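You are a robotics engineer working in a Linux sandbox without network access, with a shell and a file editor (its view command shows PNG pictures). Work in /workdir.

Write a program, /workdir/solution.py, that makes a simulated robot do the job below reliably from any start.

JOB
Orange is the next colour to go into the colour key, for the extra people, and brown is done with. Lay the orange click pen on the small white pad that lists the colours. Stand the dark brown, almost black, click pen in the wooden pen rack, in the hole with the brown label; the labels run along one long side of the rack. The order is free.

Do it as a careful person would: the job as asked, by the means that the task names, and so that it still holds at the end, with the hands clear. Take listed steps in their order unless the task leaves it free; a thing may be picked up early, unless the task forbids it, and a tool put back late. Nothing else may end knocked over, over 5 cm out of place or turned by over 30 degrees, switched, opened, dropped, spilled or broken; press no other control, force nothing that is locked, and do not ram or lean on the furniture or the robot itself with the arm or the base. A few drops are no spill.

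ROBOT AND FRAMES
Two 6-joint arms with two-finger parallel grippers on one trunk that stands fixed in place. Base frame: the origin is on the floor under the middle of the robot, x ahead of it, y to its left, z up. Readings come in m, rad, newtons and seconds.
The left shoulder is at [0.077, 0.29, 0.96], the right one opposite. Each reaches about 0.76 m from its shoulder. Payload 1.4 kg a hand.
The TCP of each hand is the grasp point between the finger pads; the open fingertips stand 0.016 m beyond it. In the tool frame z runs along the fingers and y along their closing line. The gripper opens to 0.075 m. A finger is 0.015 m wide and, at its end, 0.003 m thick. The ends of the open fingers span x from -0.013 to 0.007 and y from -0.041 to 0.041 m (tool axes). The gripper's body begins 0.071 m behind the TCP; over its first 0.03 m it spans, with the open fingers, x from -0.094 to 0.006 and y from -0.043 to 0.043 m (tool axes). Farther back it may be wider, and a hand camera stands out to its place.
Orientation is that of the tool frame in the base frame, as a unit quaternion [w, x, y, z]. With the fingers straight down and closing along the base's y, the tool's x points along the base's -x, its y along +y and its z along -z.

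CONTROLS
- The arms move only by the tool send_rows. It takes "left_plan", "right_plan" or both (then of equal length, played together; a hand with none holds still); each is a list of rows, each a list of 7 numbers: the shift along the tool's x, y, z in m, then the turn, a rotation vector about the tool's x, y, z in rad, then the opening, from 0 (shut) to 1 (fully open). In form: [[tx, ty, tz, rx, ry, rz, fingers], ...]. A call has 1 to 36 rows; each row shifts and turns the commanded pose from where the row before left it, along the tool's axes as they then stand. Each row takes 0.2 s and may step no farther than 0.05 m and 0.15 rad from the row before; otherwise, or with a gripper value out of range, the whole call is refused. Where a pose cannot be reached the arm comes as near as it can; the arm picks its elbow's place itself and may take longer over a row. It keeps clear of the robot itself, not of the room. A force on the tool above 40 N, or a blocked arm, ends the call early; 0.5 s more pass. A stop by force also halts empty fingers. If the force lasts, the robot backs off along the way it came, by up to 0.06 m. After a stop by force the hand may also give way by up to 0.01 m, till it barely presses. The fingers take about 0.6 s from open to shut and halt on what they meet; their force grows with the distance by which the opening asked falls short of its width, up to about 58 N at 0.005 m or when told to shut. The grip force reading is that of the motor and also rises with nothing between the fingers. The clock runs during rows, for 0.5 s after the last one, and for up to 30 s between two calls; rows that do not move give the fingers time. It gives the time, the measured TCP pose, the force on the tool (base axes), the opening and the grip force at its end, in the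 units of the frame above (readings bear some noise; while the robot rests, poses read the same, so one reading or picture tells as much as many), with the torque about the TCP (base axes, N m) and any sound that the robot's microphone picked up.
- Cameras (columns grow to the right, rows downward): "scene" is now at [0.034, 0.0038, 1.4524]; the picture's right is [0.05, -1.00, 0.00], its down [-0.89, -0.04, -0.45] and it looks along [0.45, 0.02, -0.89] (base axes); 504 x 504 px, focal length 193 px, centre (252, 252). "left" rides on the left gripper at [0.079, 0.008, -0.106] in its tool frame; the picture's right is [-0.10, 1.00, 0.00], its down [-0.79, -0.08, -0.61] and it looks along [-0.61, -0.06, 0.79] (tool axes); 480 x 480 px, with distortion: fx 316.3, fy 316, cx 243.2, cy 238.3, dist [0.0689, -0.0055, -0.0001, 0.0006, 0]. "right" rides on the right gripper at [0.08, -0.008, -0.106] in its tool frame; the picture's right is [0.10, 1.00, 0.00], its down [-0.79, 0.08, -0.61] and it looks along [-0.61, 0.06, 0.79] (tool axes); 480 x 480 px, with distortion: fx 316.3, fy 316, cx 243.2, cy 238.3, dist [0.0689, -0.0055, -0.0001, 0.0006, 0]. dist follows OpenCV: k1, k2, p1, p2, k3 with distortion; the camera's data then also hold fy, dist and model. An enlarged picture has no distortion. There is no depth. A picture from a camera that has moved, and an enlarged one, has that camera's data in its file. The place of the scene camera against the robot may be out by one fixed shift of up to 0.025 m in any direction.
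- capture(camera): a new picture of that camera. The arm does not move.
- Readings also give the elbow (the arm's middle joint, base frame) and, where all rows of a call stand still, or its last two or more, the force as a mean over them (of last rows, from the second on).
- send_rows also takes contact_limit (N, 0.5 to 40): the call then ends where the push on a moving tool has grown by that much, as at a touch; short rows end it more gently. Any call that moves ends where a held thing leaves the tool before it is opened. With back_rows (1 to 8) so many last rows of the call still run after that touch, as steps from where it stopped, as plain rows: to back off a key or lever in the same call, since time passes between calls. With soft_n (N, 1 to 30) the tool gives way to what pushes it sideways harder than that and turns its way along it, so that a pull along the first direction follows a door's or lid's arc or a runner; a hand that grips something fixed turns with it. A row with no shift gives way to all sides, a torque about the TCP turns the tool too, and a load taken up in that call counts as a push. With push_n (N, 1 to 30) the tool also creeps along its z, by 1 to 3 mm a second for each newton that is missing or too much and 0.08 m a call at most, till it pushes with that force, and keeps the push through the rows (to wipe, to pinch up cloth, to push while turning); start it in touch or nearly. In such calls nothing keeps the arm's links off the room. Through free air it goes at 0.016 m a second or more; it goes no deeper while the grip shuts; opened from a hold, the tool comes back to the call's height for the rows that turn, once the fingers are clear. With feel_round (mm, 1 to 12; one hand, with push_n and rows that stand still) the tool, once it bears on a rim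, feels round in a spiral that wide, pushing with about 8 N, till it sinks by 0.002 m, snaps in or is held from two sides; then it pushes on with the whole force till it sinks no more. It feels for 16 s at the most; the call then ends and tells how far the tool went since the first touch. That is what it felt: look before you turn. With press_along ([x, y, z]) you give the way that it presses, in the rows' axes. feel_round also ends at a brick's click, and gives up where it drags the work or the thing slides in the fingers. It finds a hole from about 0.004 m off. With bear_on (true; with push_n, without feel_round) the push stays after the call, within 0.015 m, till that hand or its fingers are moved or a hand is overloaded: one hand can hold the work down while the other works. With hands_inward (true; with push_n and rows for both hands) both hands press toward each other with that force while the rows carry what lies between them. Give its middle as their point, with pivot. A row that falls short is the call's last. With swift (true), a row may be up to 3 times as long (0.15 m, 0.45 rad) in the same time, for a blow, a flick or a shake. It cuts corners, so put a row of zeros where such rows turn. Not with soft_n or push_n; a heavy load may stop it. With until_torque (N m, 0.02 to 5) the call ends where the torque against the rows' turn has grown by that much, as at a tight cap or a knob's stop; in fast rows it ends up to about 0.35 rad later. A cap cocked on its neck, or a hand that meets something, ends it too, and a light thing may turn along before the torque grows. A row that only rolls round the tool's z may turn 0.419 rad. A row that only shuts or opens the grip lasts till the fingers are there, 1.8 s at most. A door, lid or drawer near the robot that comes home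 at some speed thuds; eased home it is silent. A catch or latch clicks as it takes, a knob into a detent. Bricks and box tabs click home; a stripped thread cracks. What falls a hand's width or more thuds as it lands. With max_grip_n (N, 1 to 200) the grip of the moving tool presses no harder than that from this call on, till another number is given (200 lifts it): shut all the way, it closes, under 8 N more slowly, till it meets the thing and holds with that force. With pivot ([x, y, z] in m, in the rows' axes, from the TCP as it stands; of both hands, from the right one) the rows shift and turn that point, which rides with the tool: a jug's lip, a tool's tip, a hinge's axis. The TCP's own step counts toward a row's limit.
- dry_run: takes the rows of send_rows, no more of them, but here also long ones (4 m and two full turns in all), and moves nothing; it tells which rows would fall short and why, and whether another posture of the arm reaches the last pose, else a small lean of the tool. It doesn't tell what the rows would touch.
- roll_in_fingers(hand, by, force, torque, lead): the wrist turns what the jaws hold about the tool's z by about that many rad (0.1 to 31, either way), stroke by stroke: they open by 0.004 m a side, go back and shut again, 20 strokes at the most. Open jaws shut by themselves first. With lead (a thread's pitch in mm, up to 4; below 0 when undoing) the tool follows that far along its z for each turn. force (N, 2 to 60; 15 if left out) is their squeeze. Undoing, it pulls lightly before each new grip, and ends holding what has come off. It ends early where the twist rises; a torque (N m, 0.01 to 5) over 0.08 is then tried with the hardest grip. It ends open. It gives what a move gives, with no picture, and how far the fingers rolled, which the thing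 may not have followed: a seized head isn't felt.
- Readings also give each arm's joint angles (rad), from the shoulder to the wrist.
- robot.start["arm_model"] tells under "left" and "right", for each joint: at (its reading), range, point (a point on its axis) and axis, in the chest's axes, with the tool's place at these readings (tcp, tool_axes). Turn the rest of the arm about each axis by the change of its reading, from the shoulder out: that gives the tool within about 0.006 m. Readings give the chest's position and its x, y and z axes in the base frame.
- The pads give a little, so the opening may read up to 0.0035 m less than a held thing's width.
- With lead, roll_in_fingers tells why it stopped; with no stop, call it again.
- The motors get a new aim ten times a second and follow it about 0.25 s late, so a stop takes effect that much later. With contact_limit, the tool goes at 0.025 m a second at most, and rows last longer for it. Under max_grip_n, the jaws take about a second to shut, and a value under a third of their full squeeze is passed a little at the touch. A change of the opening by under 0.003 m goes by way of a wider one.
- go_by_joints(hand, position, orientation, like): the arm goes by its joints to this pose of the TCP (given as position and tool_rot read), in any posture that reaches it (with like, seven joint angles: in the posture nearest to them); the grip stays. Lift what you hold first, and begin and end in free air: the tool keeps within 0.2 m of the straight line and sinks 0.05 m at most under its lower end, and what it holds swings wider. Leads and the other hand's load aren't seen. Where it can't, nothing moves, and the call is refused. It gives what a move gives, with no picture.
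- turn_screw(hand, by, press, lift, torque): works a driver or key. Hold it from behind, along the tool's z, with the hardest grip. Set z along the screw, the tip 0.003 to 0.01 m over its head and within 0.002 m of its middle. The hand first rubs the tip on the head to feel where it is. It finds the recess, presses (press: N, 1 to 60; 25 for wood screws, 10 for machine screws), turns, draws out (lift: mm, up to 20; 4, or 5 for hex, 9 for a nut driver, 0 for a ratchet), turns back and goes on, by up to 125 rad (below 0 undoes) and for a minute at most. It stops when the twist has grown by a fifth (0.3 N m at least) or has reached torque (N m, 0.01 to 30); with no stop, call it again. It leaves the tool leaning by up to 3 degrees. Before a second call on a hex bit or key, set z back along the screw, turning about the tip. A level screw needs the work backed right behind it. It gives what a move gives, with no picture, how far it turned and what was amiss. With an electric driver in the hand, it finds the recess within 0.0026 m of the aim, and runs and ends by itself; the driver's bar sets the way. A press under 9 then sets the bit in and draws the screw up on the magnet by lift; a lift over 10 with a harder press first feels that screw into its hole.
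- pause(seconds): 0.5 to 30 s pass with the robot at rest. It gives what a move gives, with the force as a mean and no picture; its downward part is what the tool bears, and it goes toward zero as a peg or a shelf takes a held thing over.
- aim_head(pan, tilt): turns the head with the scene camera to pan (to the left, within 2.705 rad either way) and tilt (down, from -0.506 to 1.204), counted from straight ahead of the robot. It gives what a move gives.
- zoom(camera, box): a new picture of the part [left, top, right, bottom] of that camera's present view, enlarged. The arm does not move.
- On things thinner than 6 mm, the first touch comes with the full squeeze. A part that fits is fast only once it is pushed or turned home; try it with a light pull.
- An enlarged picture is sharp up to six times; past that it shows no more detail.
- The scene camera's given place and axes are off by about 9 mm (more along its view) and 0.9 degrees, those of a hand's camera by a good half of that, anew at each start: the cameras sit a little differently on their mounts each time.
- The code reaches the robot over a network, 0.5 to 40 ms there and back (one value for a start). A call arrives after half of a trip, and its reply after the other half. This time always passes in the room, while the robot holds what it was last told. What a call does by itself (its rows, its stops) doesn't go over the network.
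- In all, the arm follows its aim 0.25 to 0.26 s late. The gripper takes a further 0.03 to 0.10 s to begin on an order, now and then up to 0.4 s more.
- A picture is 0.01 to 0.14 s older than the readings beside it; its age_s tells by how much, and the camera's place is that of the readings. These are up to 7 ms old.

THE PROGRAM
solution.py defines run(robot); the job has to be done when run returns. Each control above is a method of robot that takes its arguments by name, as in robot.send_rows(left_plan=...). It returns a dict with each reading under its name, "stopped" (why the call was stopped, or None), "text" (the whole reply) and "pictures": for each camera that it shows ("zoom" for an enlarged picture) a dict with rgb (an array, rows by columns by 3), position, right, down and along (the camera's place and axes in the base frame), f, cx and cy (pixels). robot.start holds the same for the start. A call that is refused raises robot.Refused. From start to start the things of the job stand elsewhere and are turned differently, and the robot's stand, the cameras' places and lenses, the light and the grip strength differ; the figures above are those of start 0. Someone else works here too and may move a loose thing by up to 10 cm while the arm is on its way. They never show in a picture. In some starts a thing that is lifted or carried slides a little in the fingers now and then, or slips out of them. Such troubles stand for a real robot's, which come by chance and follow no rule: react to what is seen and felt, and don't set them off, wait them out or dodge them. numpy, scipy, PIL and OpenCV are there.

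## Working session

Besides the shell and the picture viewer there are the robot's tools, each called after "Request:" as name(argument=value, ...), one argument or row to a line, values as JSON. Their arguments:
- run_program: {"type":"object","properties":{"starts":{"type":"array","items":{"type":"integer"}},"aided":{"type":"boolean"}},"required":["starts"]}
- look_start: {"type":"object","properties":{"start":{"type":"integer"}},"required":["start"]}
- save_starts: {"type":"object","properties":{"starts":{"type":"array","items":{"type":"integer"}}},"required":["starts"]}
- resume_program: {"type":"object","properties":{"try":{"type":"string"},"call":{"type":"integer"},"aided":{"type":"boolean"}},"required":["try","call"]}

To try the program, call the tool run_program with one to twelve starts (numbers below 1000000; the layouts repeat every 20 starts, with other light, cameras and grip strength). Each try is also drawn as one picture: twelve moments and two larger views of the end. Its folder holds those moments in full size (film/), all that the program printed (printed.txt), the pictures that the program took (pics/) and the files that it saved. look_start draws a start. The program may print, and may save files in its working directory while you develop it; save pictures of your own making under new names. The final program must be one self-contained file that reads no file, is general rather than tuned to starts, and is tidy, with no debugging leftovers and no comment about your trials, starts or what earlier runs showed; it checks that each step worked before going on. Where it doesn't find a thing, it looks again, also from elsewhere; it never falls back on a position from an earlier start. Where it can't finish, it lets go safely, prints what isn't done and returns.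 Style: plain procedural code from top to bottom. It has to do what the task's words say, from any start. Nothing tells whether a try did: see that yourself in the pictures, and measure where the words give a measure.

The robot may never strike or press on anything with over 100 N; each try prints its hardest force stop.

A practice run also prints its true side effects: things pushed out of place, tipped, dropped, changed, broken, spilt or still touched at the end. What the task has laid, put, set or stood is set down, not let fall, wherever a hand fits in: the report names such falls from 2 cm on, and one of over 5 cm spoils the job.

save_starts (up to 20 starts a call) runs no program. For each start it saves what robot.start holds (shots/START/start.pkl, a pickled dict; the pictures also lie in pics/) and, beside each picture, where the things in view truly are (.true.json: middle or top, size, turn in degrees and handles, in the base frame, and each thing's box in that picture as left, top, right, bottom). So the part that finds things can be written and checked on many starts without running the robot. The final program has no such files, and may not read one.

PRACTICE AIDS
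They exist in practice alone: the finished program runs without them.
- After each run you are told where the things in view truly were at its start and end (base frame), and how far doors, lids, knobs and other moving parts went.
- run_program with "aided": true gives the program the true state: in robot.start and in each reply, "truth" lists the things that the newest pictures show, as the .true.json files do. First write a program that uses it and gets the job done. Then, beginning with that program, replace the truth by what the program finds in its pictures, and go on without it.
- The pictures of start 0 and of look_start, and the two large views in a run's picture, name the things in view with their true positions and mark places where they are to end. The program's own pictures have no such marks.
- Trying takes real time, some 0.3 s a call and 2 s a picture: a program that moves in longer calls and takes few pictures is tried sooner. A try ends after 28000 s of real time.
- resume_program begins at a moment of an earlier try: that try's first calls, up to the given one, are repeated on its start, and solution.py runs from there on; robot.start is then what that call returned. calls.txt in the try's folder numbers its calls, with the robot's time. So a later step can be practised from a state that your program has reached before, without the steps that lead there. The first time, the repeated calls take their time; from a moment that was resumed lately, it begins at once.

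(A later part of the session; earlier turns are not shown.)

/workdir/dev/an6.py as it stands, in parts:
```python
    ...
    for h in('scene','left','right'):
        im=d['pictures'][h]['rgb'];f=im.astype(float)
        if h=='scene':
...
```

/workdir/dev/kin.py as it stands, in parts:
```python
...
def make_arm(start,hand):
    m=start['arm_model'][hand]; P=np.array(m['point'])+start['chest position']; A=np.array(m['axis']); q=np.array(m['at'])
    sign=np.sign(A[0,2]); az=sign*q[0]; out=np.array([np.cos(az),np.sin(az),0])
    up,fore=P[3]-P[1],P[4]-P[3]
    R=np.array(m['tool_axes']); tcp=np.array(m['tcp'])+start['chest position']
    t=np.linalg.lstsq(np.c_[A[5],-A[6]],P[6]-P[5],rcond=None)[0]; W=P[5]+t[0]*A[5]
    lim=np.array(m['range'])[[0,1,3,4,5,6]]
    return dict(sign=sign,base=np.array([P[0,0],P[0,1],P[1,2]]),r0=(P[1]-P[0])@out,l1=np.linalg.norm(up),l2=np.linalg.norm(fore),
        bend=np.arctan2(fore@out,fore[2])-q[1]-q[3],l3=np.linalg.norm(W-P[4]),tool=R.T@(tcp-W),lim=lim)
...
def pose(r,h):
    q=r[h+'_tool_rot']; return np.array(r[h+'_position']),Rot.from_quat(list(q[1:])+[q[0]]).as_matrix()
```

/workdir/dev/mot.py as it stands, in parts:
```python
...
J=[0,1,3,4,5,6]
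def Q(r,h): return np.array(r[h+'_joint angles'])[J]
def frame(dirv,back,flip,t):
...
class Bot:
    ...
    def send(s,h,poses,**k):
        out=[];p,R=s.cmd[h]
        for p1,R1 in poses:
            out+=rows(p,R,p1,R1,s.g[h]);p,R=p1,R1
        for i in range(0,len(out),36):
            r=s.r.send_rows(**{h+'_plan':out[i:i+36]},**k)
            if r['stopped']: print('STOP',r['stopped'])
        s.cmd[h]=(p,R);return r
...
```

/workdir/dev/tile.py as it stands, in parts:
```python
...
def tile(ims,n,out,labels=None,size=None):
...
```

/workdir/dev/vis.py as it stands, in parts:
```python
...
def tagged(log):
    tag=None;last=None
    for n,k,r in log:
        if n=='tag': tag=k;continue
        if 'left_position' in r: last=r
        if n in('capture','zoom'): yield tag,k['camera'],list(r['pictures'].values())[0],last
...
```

```bash
cd /workdir; cat > main.py <<'E'
"""Lay the orange pen on the colour key pad and stand the brown pen in the rack.

The head camera makes a map of the desk. The hand cameras find their true pose in that
map from the wood grain, which takes out the error of the arms' readings. Both the head
camera and the left hand's camera watch the brown pen on its way into the hole.
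"""
from itertools import product

import cv2
import numpy as np
from scipy.optimize import least_squares
from scipy.spatial.transform import Rotation

UP = np.array([0.0, 0.0, 1.0])
DEG = np.pi / 180

# Sizes of the things, in m. Places along a pen are counted from its tip.
DESK = 0.76
PEN_RADIUS, PEN_LENGTH, PEN_MIDDLE = 0.005, 0.143, 0.069
PAD_HALF, PAD_THICKNESS = np.array([0.0745, 0.0525]), 0.007
RACK_HALF, RACK_FOOT_HALF = np.array([0.11, 0.019]), np.array([0.11, 0.036])
RACK_TOP, HOLE_HALF, HOLE_DEPTH = DESK + 0.058, 0.007, 0.048
HOLES = (np.arange(8) - 3.5) * 0.026

# The hand, in its tool frame, and the arm.
FULL_OPENING, PICK_OPENING, GRIP_FORCE = 0.075, 0.03, 30
PINCH = np.array([0.0005, 0.0, 0.0115])
FINGERTIP_CORNER, FINGERTIP_SPAN = np.array([0.005, 0.0, 0.016]), 0.080
FINGERS_DOWN = np.diag([-1.0, 1.0, -1.0])
PARK = {"left": np.array([0.25, 0.47, 1.0]), "right": np.array([0.25, -0.47, 1.0])}
JOINTS = [0, 1, 3, 4, 5, 6]
STICTION = np.array([0.005, 0.020, 0.018, 0.009, 0.005, 0.005])
DITHER = STICTION * [1, 1, -1, 1, 1, 1]

# The map of the desk: one cell is a millimetre, rows run along x and columns along y.
CELL, MAP_ORIGIN, MAP_SHAPE = 0.001, np.array([0.10, -0.60]), (800, 1200)


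class Trouble(Exception):
    """A step did not work out, and the job has to go on from a fresh look at the desk."""


# ---------------------------------------------------------------- geometry

def unit(v):
    return v / np.linalg.norm(v, axis=-1, keepdims=True)


def heading(yaw):
    return np.stack([np.cos(yaw), np.sin(yaw), np.zeros_like(yaw)], -1)


def yaw_of(v):
    return np.arctan2(v[..., 1], v[..., 0])


def angle_between(a, b):
    return np.arccos(np.clip(np.sum(unit(a) * unit(b), -1), -1, 1))


def about(axis, angle):
    """Rotation matrices about the x (0), y (1) or z (2) axis."""
    i, j = (axis + 1) % 3, (axis + 2) % 3
    m = np.zeros(np.shape(angle) + (3, 3))
    m[..., axis, axis] = 1
    m[..., i, i] = m[..., j, j] = np.cos(angle)
    m[..., j, i] = np.sin(angle)
    m[..., i, j] = -np.sin(angle)
    return m


def rotated(rot, v):
    return (rot @ np.asarray(v)[..., None])[..., 0]


def rotvec(rot):
    return Rotation.from_matrix(rot).as_rotvec()


def matrix(vector):
    return Rotation.from_rotvec(vector).as_matrix()


def grid(*values):
    """Every combination of the values, one to a row."""
    return np.stack(np.meshgrid(*values, indexing="ij"), -1).reshape(-1, len(values))


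def ramp(x, zero, one):
    return np.clip((x - zero) / (one - zero), 0, 1)


def pen_frame(axis, back):
    """A pen's frame: x towards its tip, z towards the side from which the hand holds it."""
    axis, back = np.broadcast_arrays(unit(axis), back)
    side = unit(np.cross(back, axis))
    return np.stack([axis, side, np.cross(axis, side)], -1)


def middle_of(pen):
    return pen["tip"] - PEN_MIDDLE * pen["axis"]


def on_thing(pose, local, z):
    """Points given in the frame of a thing at (x, y, yaw), for one pose or for many."""
    x, y, yaw = (pose[..., i, None] for i in range(3))
    u, v = local[:, 0], local[:, 1]
    return np.stack(np.broadcast_arrays(x + u * np.cos(yaw) - v * np.sin(yaw),
                                        y + u * np.sin(yaw) + v * np.cos(yaw), z), -1)


def in_thing(pose, points):
    """The x and y of points in the frame of a thing at (x, y, yaw)."""
    return (points[..., :2] - pose[:2]) @ about(2, pose[2])[:2, :2]


def best_of(score, candidates, count=1):
    values = np.concatenate([score(candidates[i:i + 2000]) for i in range(0, len(candidates), 2000)])
    return candidates[np.argsort(-values)[:count]]


def polish(score, x, steps):
    """Climb to the nearest peak of a score; gives the place and the score there."""
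    pattern = grid(*[[0, -1, 1]] * len(x)) * steps
    for scale in 0.5 ** np.arange(5):
        for _ in range(12):
            values = score(x + pattern * scale)
            k = values.argmax()
            x = x + pattern[k] * scale
            if k == 0:
                break
    return x, values[k]


def search(score, candidates, steps, count=8):
    if len(candidates) == 0:
        return None, -np.inf
    return max((polish(score, x, steps) for x in best_of(score, candidates, count)), key=lambda r: r[1])


# ---------------------------------------------------------------- arm model

def read_arm(start, hand):
    """The arm's link lengths and limits, and the state that is kept for it."""
    model, chest = start["arm_model"][hand], np.array(start["chest position"])
    point, axis, at = np.array(model["point"]) + chest, np.array(model["axis"]), model["at"]
    sign = np.sign(axis[0, 2])
    out, fore = heading(sign * at[0]), point[4] - point[3]
    wrist = point[5] + axis[5] * ((point[6] - point[5]) @ axis[5])
    return {"name": hand, "sign": sign, "base": np.r_[point[0, :2], point[1, 2]],
            "shoulder": (point[1] - point[0]) @ out, "upper": np.linalg.norm(point[3] - point[1]),
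            "fore": np.linalg.norm(fore), "bend": np.arctan2(fore @ out, fore[2]) - at[1] - at[3],
            "wrist": np.linalg.norm(wrist - point[4]),
            "tool": (model["tcp"] + chest - wrist) @ np.array(model["tool_axes"]),
            "limits": np.array(model["range"])[JOINTS].T,
            "sag": np.zeros(6), "opening": FULL_OPENING, "held": None,
            "shift": np.zeros(3), "twist": np.eye(3), "eye": None}


def forward(arm, q):
    """The TCP's place and rotation at these joint angles."""
    plane, pitch = about(2, arm["sign"] * q[..., 0]), q[..., 1:4].sum(-1)
    links = ((arm["upper"], q[..., 1]), (arm["fore"], q[..., 1] + q[..., 2] + arm["bend"]), (arm["wrist"], pitch))
    out = arm["shoulder"] + sum(length * np.sin(angle) for length, angle in links)
    up = sum(length * np.cos(angle) for length, angle in links)
    rot = (plane @ about(1, pitch) @ about(0, arm["sign"] * (q[..., 4] - np.pi / 2))
           @ about(2, arm["sign"] * q[..., 5]))
    return arm["base"] + rotated(plane, np.stack([out, 0 * out, up], -1)) + rot @ arm["tool"], rot


def inverse(arm, place, rot):
    """Joint angles for a pose, and their least distance from a limit (below 0: out of reach)."""
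    wrist = place - rot @ arm["tool"] - arm["base"]
    yaw = yaw_of(wrist)
    m = about(2, -yaw) @ rot
    pitch = np.arctan2(m[..., 0, 2], m[..., 2, 2]) % (2 * np.pi)
    out = np.hypot(wrist[..., 0], wrist[..., 1]) - arm["shoulder"] - arm["wrist"] * np.sin(pitch)
    up = wrist[..., 2] - arm["wrist"] * np.cos(pitch)
    cosine = (out ** 2 + up ** 2 - arm["upper"] ** 2 - arm["fore"] ** 2) / (2 * arm["upper"] * arm["fore"])
    fold = np.arccos(np.clip(cosine, -1, 1))
    lift = np.arctan2(out, up) - np.arctan2(arm["fore"] * np.sin(fold), arm["upper"] + arm["fore"] * np.cos(fold))
    elbow = fold - arm["bend"]
    q = np.stack([arm["sign"] * yaw, lift, elbow, pitch - lift - elbow,
                  np.pi / 2 - arm["sign"] * np.arcsin(np.clip(m[..., 1, 2], -1, 1)),
                  arm["sign"] * np.arctan2(m[..., 1, 0], m[..., 1, 1])], -1)
    slack = np.minimum(q - arm["limits"][0], arm["limits"][1] - q).min(-1)
    return q, np.minimum(slack, (0.945 - cosine) * 2)


def slack_at(arm, place, rot):
    return inverse(arm, place - arm["shift"], rot)[1]


def joints_for(arm, place, rot):
    """Joint angles for a pose in the map. Near the limits the place goes before the rotation."""
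    place, rot = place - arm["shift"], arm["twist"].T @ rot
    q = inverse(arm, place, rot)[0]
    low, high = arm["limits"][0] + [0.05, 0.05, 0.12, 0.05, 0.05, 0.05], arm["limits"][1] - 0.05
    if np.all((q > low) & (q < high)):
        return q

    def misfit(x):
        got_place, got_rot = forward(arm, x)
        return np.r_[(got_place - place) * 30, rotvec(got_rot @ rot.T)]

    return least_squares(misfit, np.clip(q, low + 0.01, high - 0.01), bounds=(low, high), xtol=1e-4).x


def pose_in_map(arm, place, rot):
    return place + arm["shift"], arm["twist"] @ rot


def read_pose(job, arm):
    w, x, y, z = job["reading"][arm["name"] + "_tool_rot"]
    return np.array(job["reading"][arm["name"] + "_position"]), Rotation.from_quat([x, y, z, w]).as_matrix()


def tool_pose(job, arm):
    return pose_in_map(arm, *read_pose(job, arm))


def finger_corners(opening, side):
    inner = opening / 2
    return np.array([[x, side * y, z] for xs, ys, z in (((-0.004, 0.005), (inner, inner + 0.004), 0.016),
                                                       ((-0.06, 0.006), (inner, inner + 0.03), -0.055))
                     for x in xs for y in ys])


def hand_points(opening):
    """Points all over the fingers, the gripper's body and the camera."""
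    corners = [finger_corners(opening, side) for side in (-1, 1)]
    fingers = [c[:4] + t * (c[4:] - c[:4]) for c in corners for t in np.linspace(0, 1, 5)]
    body = grid(np.linspace(-0.094, 0.006, 6), np.linspace(-0.05, 0.05, 6), [-0.071, -0.1])
    camera = grid([0.03, 0.065, 0.096], [-0.022, 0.022], [-0.092, -0.124])
    return np.concatenate(fingers + [body, camera])


def pen_points(tip, axis):
    return tip - np.linspace(0, PEN_LENGTH, 12)[:, None] * axis


def rack_gap(job, points):
    """How far points are from the rack and from a pen that stands in it."""
    if job["rack"] is None:
        return np.full(points.shape[:-1], np.inf)
    flat, gaps = np.abs(in_thing(job["rack"], points)), []
    for half, top in ((RACK_HALF, RACK_TOP), (RACK_FOOT_HALF, DESK + 0.012)):
        outside = np.concatenate([flat - half, points[..., 2:] - top], -1)
        gaps.append(np.linalg.norm(np.maximum(outside, 0), axis=-1) + np.minimum(outside.max(-1), 0))
    if job["standing"] is not None:
        away = points - job["standing"]
        away[..., 2] = np.maximum(away[..., 2] - (PEN_LENGTH - HOLE_DEPTH), 0)
        gaps.append(np.linalg.norm(away, axis=-1) - 0.015)
    return np.min(gaps, 0)


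def placed(points, place, rot):
    """Points of the tool frame at one pose of the tool or at many."""
    return place[..., None, :] + points @ np.swapaxes(rot, -1, -2)


# ---------------------------------------------------------------- motion

def call(job, control, **arguments):
    reply = getattr(job["robot"], control)(**arguments)
    if "left_position" in reply:
        job["reading"] = reply
    return reply


def reset_command(job, arm):
    """Put the commanded pose where the hand is, so that later rows start from a known pose."""
    place, rot = read_pose(job, arm)
    arm["q"] = inverse(arm, place, rot)[0]
    x, y, z, w = Rotation.from_matrix(rot).as_quat().tolist()
    try:
        call(job, "go_by_joints", hand=arm["name"], position=place.tolist(), orientation=[w, x, y, z],
             like=job["reading"][arm["name"] + "_joint angles"])
    except job["robot"].Refused:
        pass


def send(job, arm, path, stride=0.03):
    """Command the arm through a list of joint angles."""
    q, rows = arm["q"], []
    place, rot = forward(arm, q)
    for goal in path:
        goal_place, goal_rot = forward(arm, goal)
        count = int(max(np.linalg.norm(goal_place - place) / stride, np.abs(goal - q).max() / 0.13,
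                        np.linalg.norm(rotvec(rot.T @ goal_rot)) / 0.125)) + 1
        for next_place, next_rot in zip(*forward(arm, np.linspace(q, goal, count + 1)[1:])):
            rows.append([*(rot.T @ (next_place - place)).tolist(), *rotvec(rot.T @ next_rot).tolist(),
                         arm["opening"] / FULL_OPENING])
            place, rot = next_place, next_rot
        q = goal
    for i in range(0, len(rows), 36):
        reply = call(job, "send_rows", **{arm["name"] + "_plan": rows[i:i + 36]})
        if reply["stopped"] or "out of reach" in reply["text"]:
            reset_command(job, arm)
            raise Trouble(f"the {arm['name']} arm stopped: {reply['stopped'] or 'out of reach'}")
    arm["q"] = q


def set_grip(job, arm, opening):
    arm["opening"] = opening
    call(job, "send_rows", max_grip_n=GRIP_FORCE, **{arm["name"] + "_plan": [[0] * 6 + [opening / FULL_OPENING]]})


def holds_pen(job, arm):
    return arm["opening"] == 0 and 0.003 < job["reading"][arm["name"] + "_width"] < 0.016


def check_hold(job, arm):
    if not holds_pen(job, arm):
        raise Trouble("the pen is not between the fingers")


def line(arm, start, place, rot, step=0.02):
    """Joint angles along a straight line from the pose at start to a pose in the map."""
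    goal = joints_for(arm, place, rot)
    first = pose_in_map(arm, *forward(arm, start))[0]
    count = int(max(np.linalg.norm(place - first) / step, np.abs(goal - start).max() / 0.1)) + 1
    share = np.linspace(0, 1, count + 1)[1:, None]
    rots = pose_in_map(arm, *forward(arm, start + share * (goal - start)))[1]
    return [joints_for(arm, p, r) for p, r in zip(first + share * (place - first), rots)]


def shift_by(job, arm, offset, stride=0.015):
    place, rot = pose_in_map(arm, *forward(arm, arm["q"]))
    send(job, arm, line(arm, arm["q"], place + offset, rot), stride)


def travel(job, arm, place, rot):
    """Go to a pose in free air, no higher on the way than the desk and the rack call for."""
    points = hand_points(arm["opening"])
    if arm["held"] is not None:
        points = np.r_[points, pen_points(arm["held"]["tip"], arm["held"]["frame"][:, 0])]
    first, first_rot = pose_in_map(arm, *forward(arm, arm["q"]))

    def gaps(path):
        cloud = placed(points, *pose_in_map(arm, *forward(arm, np.array(path))))
        return np.c_[rack_gap(job, cloud).min(-1), cloud[..., 2].min(-1) - DESK - 0.01]

    wanted = np.minimum(gaps([arm["q"], joints_for(arm, place, rot)]).min(0) - 0.004, 0.025)
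    options = []
    for rise in np.arange(0, 0.17, 0.02):
        path = line(arm, arm["q"], first + rise * UP, first_rot) if rise else [arm["q"]]
        if arm["held"] is None:
            goal = joints_for(arm, place + rise * UP, rot)
            path += list(np.linspace(path[-1], goal, int(np.abs(goal - path[-1]).max() / 0.1) + 2)[1:])
        else:
            path += line(arm, path[-1], place + rise * UP, rot)
        path += line(arm, path[-1], place, rot) if rise else []
        options.append(((gaps(path) - wanted).min(), path))
        if options[-1][0] >= 0:
            break
    send(job, arm, max(options, key=lambda option: option[0])[1])


def settle(job, arm, place, rot, tolerance=0.0015):
    """Come to rest exactly at a near pose. A fading dither frees the joints from their friction."""
    goal = joints_for(arm, place, rot)
    for _ in range(3):
        aim = goal + arm["sag"]
        send(job, arm, [aim + DITHER * 1.5 * (1 - 0.07 * i) * (-1) ** i for i in range(10)] + [aim])
        miss = goal - inverse(arm, *read_pose(job, arm))[0]
        arm["sag"] = np.clip(arm["sag"] + 0.5 * miss, -STICTION, STICTION)
        if np.linalg.norm(read_pose(job, arm)[0] - forward(arm, goal)[0]) < tolerance:
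            break


def glide(job, arm, place, rot):
    """Go slowly and straight to a near pose, with each joint's friction allowed for."""
    start = inverse(arm, *read_pose(job, arm))[0]
    path = line(arm, start, place, rot, step=0.004)
    lead = 0.65 * STICTION * np.clip((path[-1] - start) / (0.4 * STICTION), -1, 1)
    send(job, arm, [q + arm["sag"] + lead for q in path])


def touch_down(job, arm, place, rot, surface):
    """Lower the hand till a fingertip rests lightly on the surface."""
    tips = np.concatenate([finger_corners(max(arm["opening"], 2 * PEN_RADIUS), side)[:4] for side in (-1, 1)])

    def height(at, turned):
        return placed(tips, at, turned)[:, 2].min() - surface

    glide(job, arm, place - (height(place, rot) + 0.001) * UP, rot)
    for _ in range(3):
        gap = height(*tool_pose(job, arm))
        if gap < 0.0005:
            break
        shift_by(job, arm, -min(gap + 0.001, 0.004) * UP)


def park(job, arm):
    if np.linalg.norm(tool_pose(job, arm)[0] - PARK[arm["name"]]) > 0.05:
        travel(job, arm, PARK[arm["name"]] + arm["shift"], arm["twist"] @ FINGERS_DOWN)


# ---------------------------------------------------------------- pictures

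def make_view(picture):
    """A picture with its camera, and maps of the colour classes in it."""
    u, _, v = np.linalg.svd(np.array([picture["right"], picture["down"], picture["along"]]))
    rgb = cv2.GaussianBlur(picture["rgb"].astype(np.float32), (0, 0), 0.7)
    r, g, b = np.moveaxis(rgb, -1, 0)
    wood = (b + 4 < 0.5 * (r + 4)) & (g < 0.8 * r)
    r, g, b = np.moveaxis(rgb * np.float32(np.clip(100 / np.median(r[wood]), 0.7, 1.4) if wood.any() else 1), -1, 0)
    top = np.maximum(r, np.maximum(g, b))
    tint = (top - np.minimum(r, np.minimum(g, b))) / (top + 12)
    plain = ramp(tint, 0.48, 0.32)
    dark = plain * ramp(top, 135, 100)
    return {"axes": u @ v, "place": np.array(picture["position"], float), "rgb": rgb,
            "focal": np.array([picture["f"], picture.get("fy", picture["f"])]),
            "centre": np.array([picture["cx"], picture["cy"]]), "dist": picture.get("dist", [0, 0])[:2],
            "seen": np.ones_like(top), "wood": wood.astype(np.float32), "light": np.log(r + g + b + 20),
            "plain": plain * ramp((r - b) / (top + 12), 0.3, 0.2) + dark * ramp((r - b) / (top + 12), 0.2, 0.3),
            "dark": dark, "grey": dark * ramp((r - b) / (top + 12), 0.2, 0.08) * ramp(tint, 0.3, 0.2),
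            "white": ramp(tint, 0.2, 0.12) * ramp(top, 120, 160),
            "orange": ramp(r - b, 90, 130) * ramp(tint, 0.68, 0.8) * ramp(g / (r + 1), 0.22, 0.32)}


def project(view, points):
    v = (points - view["place"]) @ view["axes"].T
    x = v[..., :2] / np.maximum(v[..., 2:], 1e-3)
    r2 = np.minimum(np.sum(x * x, -1, keepdims=True), 4)
    return x * (1 + view["dist"][0] * r2 + view["dist"][1] * r2 ** 2) * view["focal"] + view["centre"]


def rays(view, pixels):
    x = bent = (pixels - view["centre"]) / view["focal"]
    for _ in range(5):
        r2 = np.sum(x * x, -1, keepdims=True)
        x = bent / (1 + view["dist"][0] * r2 + view["dist"][1] * r2 ** 2)
    return np.concatenate([x, np.ones_like(x[..., :1])], -1) @ view["axes"]


def at_height(origin, directions, z):
    return origin + directions * (z - origin[2]) / directions[..., 2:]


def sample(view, points, *layers):
    """The layers' values where the points show in the picture, and 0 outside of it."""
    pixels = (project(view, points) - 0.5).astype(np.float32).reshape(len(points), -1, 2)
    values = [cv2.remap(view[name], pixels, None, cv2.INTER_LINEAR) for name in layers]
    return [v.reshape(points.shape[:-1] + v.shape[2:]) for v in values]


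def seen_mean(values, seen, axes=(1, 2)):
    """The mean over what is seen, drawn towards 0 where next to nothing is."""
    return (values * seen).sum(axes) / np.maximum(seen.sum(axes), 0.3 * np.prod([seen.shape[a] for a in axes]))


def spots(z, step, near=None, reach=None):
    """A grid of points at a height: all over the map, or round a place."""
    low, high = MAP_ORIGIN, MAP_ORIGIN + CELL * (np.array(MAP_SHAPE) - 0.5)
    if near is not None:
        low, high = near[:2] - reach, near[:2] + reach
    x, y = np.meshgrid(np.arange(low[0], high[0], step), np.arange(low[1], high[1], step), indexing="ij")
    return np.stack([x, y, np.full_like(x, z)], -1)


def with_yaws(points, yaws):
    index = grid(np.arange(len(points)), np.arange(len(yaws)))
    return np.c_[points[index[:, 0], :2], yaws[index[:, 1]]]


def zoom_on(job, camera, view, point, times):
    """An enlarged picture round a point, taken from where the view was taken."""
    size = view["rgb"].shape[0]
    half = round(size / times / 2)
    u, v = (int(c) for c in np.clip(project(view, point), half, size - half))
    picture = call(job, "zoom", camera=camera, box=[u - half, v - half, u + half, v + half])["pictures"]["zoom"]
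    return dict(make_view(picture), axes=view["axes"], place=view["place"].copy())


def scene_view(job):
    """The desk as the head sees it, pieced together from enlarged pictures."""
    size = job["head"]["rgb"].shape[0]
    side = size // 4
    tiles = [[call(job, "zoom", camera="scene", box=[u, v, u + side, v + side])["pictures"]["zoom"]
              for u in size // 2 - 3 * side // 2 + side * np.arange(3).astype(object)]
             for v in (size // 2 - side, size // 2)]
    rgb = np.vstack([np.hstack([tile["rgb"] for tile in row]) for row in tiles])
    return dict(make_view(dict(tiles[0][0], rgb=rgb)), axes=job["head"]["axes"], place=job["head"]["place"].copy())


def grain_map(view, reach=np.inf):
    """The wood grain seen from straight above, and where it is seen."""
    cells = spots(DESK, CELL)
    light, wood, seen = sample(view, cells, "light", "wood", "seen")
    usable = (wood * seen > 0.9) & (np.linalg.norm(cells - view["place"], axis=-1) < reach)
    usable = cv2.erode(usable.astype(np.uint8), np.ones((5, 5))).astype(np.float32)

    def smooth(image, sigma):
        return cv2.GaussianBlur(image * usable, (0, 0), sigma) / (cv2.GaussianBlur(usable, (0, 0), sigma) + 1e-4)

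    band = smooth(light, 1) - smooth(light, 4)
    return band / np.sqrt(smooth(band * band, 8) + 1e-4) * usable, usable


def match_grain(job, view, reach):
    """Places on the desk as a view has them, and where the map has the same grain."""
    grain, usable = grain_map(view, 3.3 * (view["place"][2] - DESK))
    half = 16
    edge = half + reach
    whole = cv2.blur(usable, (2 * half + 1,) * 2)[edge:-edge, edge:-edge] > 0.8
    step = int(np.clip(np.sqrt(whole.sum() / 150), 6, 24))
    pairs = []
    for i, j in np.argwhere(whole[::step, ::step]) * step + edge:
        fit = cv2.matchTemplate(job["grain"][i - edge:i + edge + 1, j - edge:j + edge + 1],
                                grain[i - half:i + half + 1, j - half:j + half + 1], cv2.TM_CCORR)
        a, b = np.unravel_index(fit.argmax(), fit.shape)
        if 0 < a < 2 * reach and 0 < b < 2 * reach and fit[a, b] > 0.15 * (2 * half + 1) ** 2:
            fine = [(t[2] - t[0]) / (2 * (2 * t[1] - t[0] - t[2])) for t in (fit[a - 1:a + 2, b], fit[a, b - 1:b + 2])]
            pairs.append([[i, j], [i + a + fine[0] - reach, j + b + fine[1] - reach]])
    if len(pairs) < 12:
        return None
    pairs = np.array(pairs)
    agree = cv2.findHomography(pairs[:, 0], pairs[:, 1], cv2.RANSAC, 2.5 if reach > 20 else 1.2, maxIters=5000)[1]
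    pairs = pairs[agree[:, 0] > 0] * CELL + MAP_ORIGIN
    return (np.c_[pairs[:, 0], np.full(len(pairs), DESK)], pairs[:, 1]) if len(pairs) >= 10 else None


def register(job, view):
    """The view with its camera's true pose in the map, or None if the grain does not tell it."""
    axes, place = view["axes"], view["place"]
    for reach in (48, 10, 4):
        matches = match_grain(job, view, reach)
        if matches is None:
            return None
        sight = (matches[0] - view["place"]) @ view["axes"].T @ axes

        def misfit(x):
            hits = at_height(place + x[3:], sight @ matrix(x[:3]).T, DESK)
            return np.r_[(hits[:, :2] - matches[1]).ravel() / 0.0005, x[:3] / 0.04, x[3:] / 0.015]

        fit = least_squares(misfit, np.zeros(6), loss="soft_l1")
        view = dict(view, axes=axes @ matrix(fit.x[:3]).T, place=place + fit.x[3:])
    sure = len(sight) >= 20 and np.sqrt(np.mean(fit.fun[:-6] ** 2)) < 2
    return view if sure and np.linalg.norm(fit.x[:3]) < 12 * DEG and np.linalg.norm(fit.x[3:]) < 0.06 else None


def find_fingertips(view):
    """The point midway between the open fingers' ends, in the camera's frame, or None."""
    big = cv2.resize(view["rgb"], None, fx=3, fy=3, interpolation=cv2.INTER_CUBIC)
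    body = np.s_[-150:, 450:-450]
    own = np.median(big[body], (0, 1))
    big *= own.mean() / own
    grey = (np.ptp(big, axis=-1) < 8 + 0.2 * big.max(-1)) & (big.mean(-1) < 2.2 * own.mean() + 15)
    labels = cv2.connectedComponents(cv2.morphologyEx(grey.astype(np.uint8), cv2.MORPH_OPEN, np.ones((5, 5))))[1]
    hand = labels == np.bincount(labels[body].ravel(), minlength=2)[1:].argmax() + 1
    pixels = []
    for left, right in ((300, 720), (740, 1200)):
        rows, columns = np.nonzero(hand[420:, left:right])
        if len(rows) == 0:
            return None
        pixels.append([columns[rows < rows.min() + 9].mean() + left + 0.5, rows.min() + 420])
    a, b = rays(view, np.array(pixels) / 3)
    depth = np.linalg.lstsq(np.c_[-a, b], FINGERTIP_SPAN * view["tool"][:, 1], rcond=None)[0]
    skew = np.linalg.norm(b * depth[1] - a * depth[0] - FINGERTIP_SPAN * view["tool"][:, 1])
    return view["axes"] @ (a * depth[0] + b * depth[1]) / 2 if skew < 0.002 else None


def hand_view(job, arm):
    picture = call(job, "capture", camera=arm["name"])["pictures"][arm["name"]]
    return dict(make_view(picture), tool=read_pose(job, arm)[1])


def calibrate_eye(job, arm):
    """Find how the hand's camera sits on its mount, from two pictures of the fingers that agree."""
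    found = []
    for offset in ([0, 0, 0], [0.03, 0, 0], [0, 0.03, 0], [-0.05, 0, 0], [0, -0.06, 0], [0.05, 0, 0]):
        if any(offset):
            shift_by(job, arm, np.array(offset), 0.03)
        view = hand_view(job, arm)
        tips, rot = find_fingertips(view), view["axes"] @ view["tool"]
        if tips is None:
            continue
        place = tips - rot @ FINGERTIP_CORNER
        for other in found:
            if np.linalg.norm(other - place) < 0.0025:
                arm["eye"] = ((other + place) / 2, rot)
                return
        if np.linalg.norm(place - view["axes"] @ (read_pose(job, arm)[0] - view["place"])) < 0.03:
            found.append(place)
    raise Trouble(f"the {arm['name']} fingers do not show clearly")


def look(job, arm):
    """A picture of the hand's camera, placed in the map. It updates where the hand truly is."""
    view = hand_view(job, arm)
    eye_place, eye_rot = arm["eye"]
    own = dict(view, axes=eye_rot, place=-eye_place @ eye_rot)
    opening = job["reading"][arm["name"] + "_width"]
    hidden = np.zeros(view["seen"].shape, np.uint8)
    for part in (finger_corners(opening, -1), finger_corners(opening, 1), grid([0.006, -0.09], [-0.1, 0.1], [-0.056])):
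        cv2.fillConvexPoly(hidden, cv2.convexHull(project(own, part).clip(-999, 999).astype(np.int32)), 1)
    hidden[int(project(own, np.array([0.0, 0.0, -0.056]))[1]):] = 1
    view["seen"] = 1 - cv2.dilate(hidden, np.ones((7, 7))).astype(np.float32)
    place, rot = tool_pose(job, arm)
    guess = dict(view, axes=eye_rot @ rot.T, place=place - rot @ eye_rot.T @ eye_place)
    view = register(job, guess)
    if view is None:
        return dict(guess, sure=False)
    place, rot = read_pose(job, arm)
    arm["shift"] = view["place"] + eye_place @ view["axes"] - place
    arm["twist"] = view["axes"].T @ eye_rot @ rot.T
    return dict(view, sure=True)


# ---------------------------------------------------------------- finding the things

def pen_score(view, colour, tips, axes):
    """How well pens at these poses fit the picture, from 0 to about 1."""
    side = unit(np.cross(axes, tips - PEN_MIDDLE * axes - view["place"]))

    def strip(layer, first, last, count, across):
        points = (tips[:, None, None] - np.linspace(first, last, count)[:, None, None] * axes[:, None, None]
                  + np.array(across)[:, None] * side[:, None, None])
        return seen_mean(*sample(view, points, layer, "seen"))

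    def stands_out(layer, first, last, count):
        return (strip(layer, first, last, count, [-0.004, -0.002, 0, 0.002, 0.004])
                - strip(layer, first, last, count, [-0.008, -0.006, 0.006, 0.008]))

    core = [-0.002, 0, 0.002]
    grip = stands_out("dark", 0.014, 0.040, 6)
    barrel = stands_out("orange" if colour == "orange" else "plain", 0.043, 0.130, 12)
    joint = strip("grey", 0.034, 0.0405, 4, core) - strip("grey", 0.0425, 0.049, 4, core)
    ends = (strip("plain", 0.001, 0.007, 4, [0]) - strip("plain", -0.007, -0.001, 4, [0])
            + strip("plain", 0.136, 0.142, 4, [0]) - strip("plain", 0.146, 0.152, 4, [0])) / 2
    way = strip("grey", 0.014, 0.040, 6, core) - strip("grey", 0.103, 0.129, 6, core)
    return 0.4 * np.minimum(grip, barrel) + 0.15 * (grip + barrel) + 0.1 * (joint + ends + way)


def surface_at(job, point):
    on_pad = job["pad"] is not None and np.all(np.abs(in_thing(job["pad"], point)) < PAD_HALF)
    return DESK + PAD_THICKNESS * on_pad


def find_pen(job, view, colour, near=None):
    """The lying pen of that colour, or None. The search starts from the pens' grey grips."""
    points = spots(DESK + PEN_RADIUS, 0.003, near, 0.18)
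    grey, seen = sample(view, points, "grey", "seen")
    grips = points[(cv2.blur(grey * seen, (3, 3)) > 0.4) & (cv2.blur(grey, (13, 13)) < 0.6)]

    def pose(x, surface):
        axes = heading(x[..., 2])
        return x * [1, 1, 0] + (surface + PEN_RADIUS) * UP + 0.027 * axes, axes

    steps = [0.0015, 0.0015, 1.5 * DEG]
    x, score = search(lambda c: pen_score(view, colour, *pose(c, DESK)),
                      with_yaws(grips, np.arange(0, 360, 4) * DEG), steps, count=20)
    if score < 0.35:
        return None
    tip, axis = pose(x, DESK)
    surface = surface_at(job, tip - PEN_MIDDLE * axis)
    if surface > DESK:
        x[:2] = at_height(view["place"], tip - 0.027 * axis - view["place"], surface + PEN_RADIUS)[:2]
        tip, axis = pose(polish(lambda c: pen_score(view, colour, *pose(c, surface)), x, steps)[0], surface)
    return {"tip": tip, "axis": axis, "score": score}


def pad_score(view, poses):
    """How well the pad's outline fits: white just inside of all its edges, and not outside."""
    def ring(margin):
        (a, b), along = PAD_HALF + margin, np.linspace(-0.85, 0.85, 9)
        local = np.r_[grid(along * a, [b]), grid(along * a, [-b]), grid([a], along * b), grid([-a], along * b)]
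        return sample(view, on_thing(poses, local, DESK + PAD_THICKNESS), "white", "seen")

    total, weight = 0, 0
    for margin in (0.0015, 0.005):
        (inside, seen_in), (outside, seen_out) = ring(-margin), ring(margin)
        total, weight = total + ((inside - outside) * seen_in * seen_out).mean(1), weight + (seen_in * seen_out).mean(1)
    return total / np.maximum(weight, 0.9)


def find_pad(view, near=None):
    """The pad's x, y and the yaw of its long side, or None."""
    points = spots(DESK + PAD_THICKNESS, 0.005, near, 0.15)
    white, seen = sample(view, points, "white", "seen")
    middles = points[cv2.blur(white * seen, (15, 15)) > 0.5 * cv2.blur(seen, (15, 15)) + 0.05]
    pose, score = search(lambda c: pad_score(view, c), with_yaws(middles, np.arange(0, 180, 5) * DEG),
                         [0.002, 0.002, 2 * DEG])
    return pose if score > 0.6 else None


def rack_score(view, poses, z, across):
    """How much lighter the rack's top is than its holes, that far to both sides of their edges."""
    ways = np.array([[1, 0], [-1, 0], [0, 1], [0, -1]])
    edges = (ways * HOLE_HALF)[:, None] + ways[:, None, ::-1] * np.array([-0.003, 0, 0.003])[:, None]
    light = []
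    for offset in (across, -across):
        local = (np.c_[HOLES, 0 * HOLES][:, None, None] + edges + offset * ways[:, None]).reshape(-1, 2)
        value, seen = sample(view, on_thing(poses, local, z), "light", "seen")
        light.append(np.where(seen > 0.99, value, np.nan).reshape(len(poses), 8, 4, 3))
    contrast = np.nan_to_num(np.clip(light[0] - light[1], 0, 1.3)).mean(3)
    return (contrast.min(2) + contrast.mean(2)).mean(1) / 2


def refine_rack(view, pose):
    for across, steps in ((0.003, [0.002, 0.002, 1.5 * DEG]), (0.0008, [0.0005, 0.0005, 0.3 * DEG])):
        pose, score = polish(lambda c: rack_score(view, c, RACK_TOP, across), pose, steps)
    return pose, score


def find_rack(view, near=None):
    """The rack's x, y and the yaw of its long side, or None."""
    points = spots(RACK_TOP, 0.004, near, 0.15)
    light, white = sample(view, points, "light", "white")
    pale = (light > np.log(400)) & (white < 0.5)
    middles = points[pale & (cv2.blur(pale.astype(np.float32), (7, 7)) < 0.93)]
    pose, score = search(lambda c: rack_score(view, c, RACK_TOP, 0.004),
                         with_yaws(middles, np.arange(0, 180, 4) * DEG), [0.002, 0.002, 2 * DEG], count=30)
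    return refine_rack(view, pose)[0] if score > 0.35 else None


def brown_hole(view, rack):
    """The middle of the opening of the hole with the brown label, or None if no such label shows."""
    side = np.sign(in_thing(rack, view["place"])[1])
    local = grid(HOLES, [side * RACK_HALF[1]])[:, None] + grid([-0.006, 0, 0.006], [0])
    band, text = (np.median(sample(view, on_thing(rack, local.reshape(-1, 2), RACK_TOP - depth).reshape(8, 3, 3),
                                   "rgb")[0], 1) for depth in (0.0135, 0.020))
    paper = np.median(text.max(1))
    r, g, b = (band / paper).T
    brown = (r > 0.15) & (r < 0.7) & (g > 0.42 * r) & (g < 0.8 * r) & (b < 0.72 * r)
    labelled = np.sum((g > r) | (b > r)) >= 2
    return on_thing(rack, grid(HOLES[brown], [0]), RACK_TOP)[0] if labelled and brown.sum() == 1 else None


def calibrate_head(job, view, rack):
    """Correct the head camera's height, which sets the map's scale, by the spacing of the holes."""
    def pose(x):
        way = x[:, :3] * [1, 1, 0] + RACK_TOP * UP - view["place"]
        return np.c_[(view["place"] + way * (1 + x[:, 3:] / way[:, 2:]))[:, :2], x[:, 2]]

    x = polish(lambda c: rack_score(view, pose(c), RACK_TOP + c[:, 3:], 0.0008), np.r_[rack, 0],
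               [0.0004, 0.0004, 0.2 * DEG, 0.008])[0]
    job["head"]["place"][2] -= x[3]


def find_free_desk(view):
    """For each cell of the map, how far it is from anything but bare desk."""
    bare = cv2.medianBlur((sample(view, spots(DESK, CELL), "wood")[0] > 0.5).astype(np.uint8), 5)
    bare[sample(view, spots(DESK, CELL), "orange")[0] > 0.9] = 0
    small = cv2.morphologyEx(1 - bare, cv2.MORPH_OPEN, np.ones((4, 4)))
    return 1 - small


def survey(job):
    """Park both hands and find all the things anew."""
    for arm in job["arms"].values():
        park(job, arm)
    view = scene_view(job)
    rack = find_rack(view)
    if rack is not None and not job["calibrated"]:
        calibrate_head(job, zoom_on(job, "scene", job["head"], np.r_[rack[:2], RACK_TOP], 5), rack)
        view["place"], job["calibrated"] = job["head"]["place"].copy(), True
        rack = find_rack(view)
    job.update(view=view, grain=grain_map(view)[0], bare=find_free_desk(view), rack=rack, pad=find_pad(view),
               hole=None if rack is None else brown_hole(view, rack))
    job["pens"] = {colour: find_pen(job, view, colour) for colour in ("orange", "brown")}


def new_job(robot):
    job = {"robot": robot, "reading": robot.start, "rack": None, "pad": None, "standing": None, "calibrated": False,
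           "arms": {hand: read_arm(robot.start, hand) for hand in ("right", "left")}}
    for arm in job["arms"].values():
        reset_command(job, arm)
    call(job, "aim_head", pan=0.0, tilt=1.03)
    job["head"] = make_view(call(job, "capture", camera="scene")["pictures"]["scene"])
    return job
E
cat > dev/rec.py <<'E'


# ---- dev recorder
import pickle as _pickle, time as _time, traceback as _tb
class _Rec:
    def __init__(s, robot):
        s._r = robot; s.start = robot.start; s.Refused = robot.Refused; s.log = [('start', {}, robot.start)]
    def __getattr__(s, n):
        def f(**k):
            r = getattr(s._r, n)(**k); s.log.append((n, k, r)); return r
        return f
    def tag(s, t): s.log.append(('tag', t, None))
_run = run
def run(robot):
    import sys
    np.set_printoptions(precision=4, suppress=True, linewidth=200)
    r = _Rec(robot); t = _time.time()
    with open('trace.txt', 'w', buffering=1) as f:
        globals()['_trace'] = f; globals()['_rec'] = r
        try: _run(r)
        except Exception: print(_tb.format_exc())
        finally: _pickle.dump(r.log, open('log.pkl', 'wb')); print('real', round(_time.time() - t), file=f)
def T(*a):
    print(len([1 for e in _rec.log if e[0] != 'tag']) - 1, *a, file=_trace)
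E
cat > dev/t_survey.py <<'E'

def run(robot):
    job = new_job(robot)
    survey(job)
    T(job['rack'], job['pad'], job['hole'], job['pens'], job['head']['place'])
    for arm in job['arms'].values():
        calibrate_eye(job, arm); T(arm['name'], arm['eye'][0])
E
cat main.py dev/t_survey.py dev/rec.py > solution.py
```

```text
(no output)
```

Request:
run_program(
  starts=[12],
  aided=true,
)

```text
start 12: the program ran to its end; ended at 33 s after 19 calls; force stops 0; side effects: none; picture: runs/008_start12/film.png
truly, at the start (base frame, m): orange click pen middle [0.447, -0.189, 0.765], turned 5.0 degrees; color key pad middle [0.64, -0.355, 0.763], turned 49.0 degrees; brown click pen middle [0.352, -0.086, 0.765], turned -48.0 degrees; brown rack hole top [0.377, 0.104, 0.77], turned -45.0 degrees; pen rack middle [0.368, 0.113, 0.789], turned -45.0 degrees; brown pen button middle [0.309, -0.039, 0.765], slid to -0.0 (shut 0.0, open 0.008); brown pen clip middle [0.322, -0.053, 0.772], turned to -0.0 degrees (shut 0.0, open 9.0); orange pen button middle [0.384, -0.195, 0.765], slid to -0.0 (shut 0.0, open 0.008); orange pen clip middle [0.403, -0.193, 0.772], turned to -0.0 degrees (shut 0.0, open 9.0); teal pen button middle [0.487, 0.16, 0.765], slid to -0.0 (shut 0.0, open 0.008); red pen button middle [0.503, 0.134, 0.765], slid to -0.0 (shut 0.0, open 0.008); purple pen button middle [0.5, 0.158, 0.765], slid to -0.0 (shut 0.0, open 0.008); red pen clip middle [0.512, 0.151, 0.771], turned to -0.0 degrees (shut 0.0, open 9.0); coaster middle [0.403, 0.276, 0.763], turned -45.0 degrees; lime green pen button middle [0.539, 0.015, 0.765], slid to -0.0 (shut 0.0, open 0.008); purple pen clip middle [0.518, 0.168, 0.769], turned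 to -0.0 degrees (shut 0.0, open 9.0)
truly, at the end (base frame, m): orange click pen middle [0.447, -0.189, 0.765], turned 5.0 degrees; color key pad middle [0.64, -0.355, 0.763], turned 49.0 degrees; brown click pen middle [0.352, -0.086, 0.765], turned -48.0 degrees; brown rack hole top [0.377, 0.104, 0.77], turned -45.0 degrees; yellow pencil middle [0.229, 0.462, 0.763], turned 48.0 degrees; notepad middle [0.311, 0.389, 0.763], turned -48.0 degrees; coaster middle [0.403, 0.276, 0.763], turned -45.0 degrees; orange pen button middle [0.384, -0.195, 0.765], slid to -0.0 (shut 0.0, open 0.008); orange pen clip middle [0.403, -0.193, 0.772], turned to -0.0 degrees (shut 0.0, open 9.0); pen rack middle [0.368, 0.113, 0.789], turned -45.0 degrees; teal pen clip middle [0.495, 0.179, 0.769], turned to -0.0 degrees (shut 0.0, open 9.0); teal click pen middle [0.529, 0.208, 0.765], turned 49.0 degrees; teal pen button middle [0.487, 0.16, 0.765], slid to -0.0 (shut 0.0, open 0.008); purple click pen middle [0.543, 0.205, 0.765], turned 48.0 degrees
truly, parts that move: brown pen button slides from 0 (shut) to 8 (open) mm: -0 at the start, -0 to -0 on the way, -0 at the end; brown pen clip turns from 0 (shut) to 9 (open) degrees: -0 at the start, -0 to -0 on the way, -0 at the end; orange pen button slides from 0 (shut) to 8 (open) mm: -0 at the start, -0 to -0 on the way, -0 at the end; orange pen clip turns from 0 (shut) to 9 (open) degrees: -0 at the start, -0 to -0 on the way, -0 at the end; teal pen button slides from 0 (shut) to 8 (open) mm: -0 at the start, -0 to -0 on the way, -0 at the end; red pen button slides from 0 (shut) to 8 (open) mm: -0 at the start, -0 to -0 on the way, -0 at the end; purple pen button slides from 0 (shut) to 8 (open) mm: -0 at the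 start, -0 to -0 on the way, -0 at the end; red pen clip turns from 0 (shut) to 9 (open) degrees: -0 at the start, -0 to -0 on the way, -0 at the end
```

```bash
cd /workdir; d=$(ls -d runs/* | tail -1); cat $d/trace.txt; tr '\n' ';' < $d/calls.txt
```

```text
13 [0.3435 0.0868 2.3493] [ 0.6129 -0.3835  2.4304] [0.3526 0.0775 0.818 ] {'orange': {'tip': array([ 0.4902, -0.2107,  0.765 ]), 'axis': array([0.9953, 0.0964, 0.    ]), 'score': np.float64(0.6765450212607781)}, 'brown': {'tip': array([ 0.3718, -0.1644,  0.765 ]), 'axis': array([ 0.6585, -0.7526,  0.    ]), 'score': np.float64(0.7941583002782945)}} [ 0.0411 -0.0001  1.4442]
16 right [-0.0007  0.0008  0.1368]
19 left [ 0.0071 -0.0067  0.1332]
real 61
1 0.8 s go_by_joints;2 1.5 s go_by_joints;3 2.6 s aim_head;4 2.6 s capture;5 5.0 s send_rows;6 10.8 s send_rows;7 10.8 s zoom;8 10.8 s zoom;9 10.8 s zoom;10 10.9 s zoom;11 10.9 s zoom;12 10.9 s zoom;13 14.9 s zoom;14 30.0 s capture;15 31.5 s send_rows;16 31.5 s capture;17 32.0 s capture;18 33.4 s send_rows;19 33.5 s capture;
```

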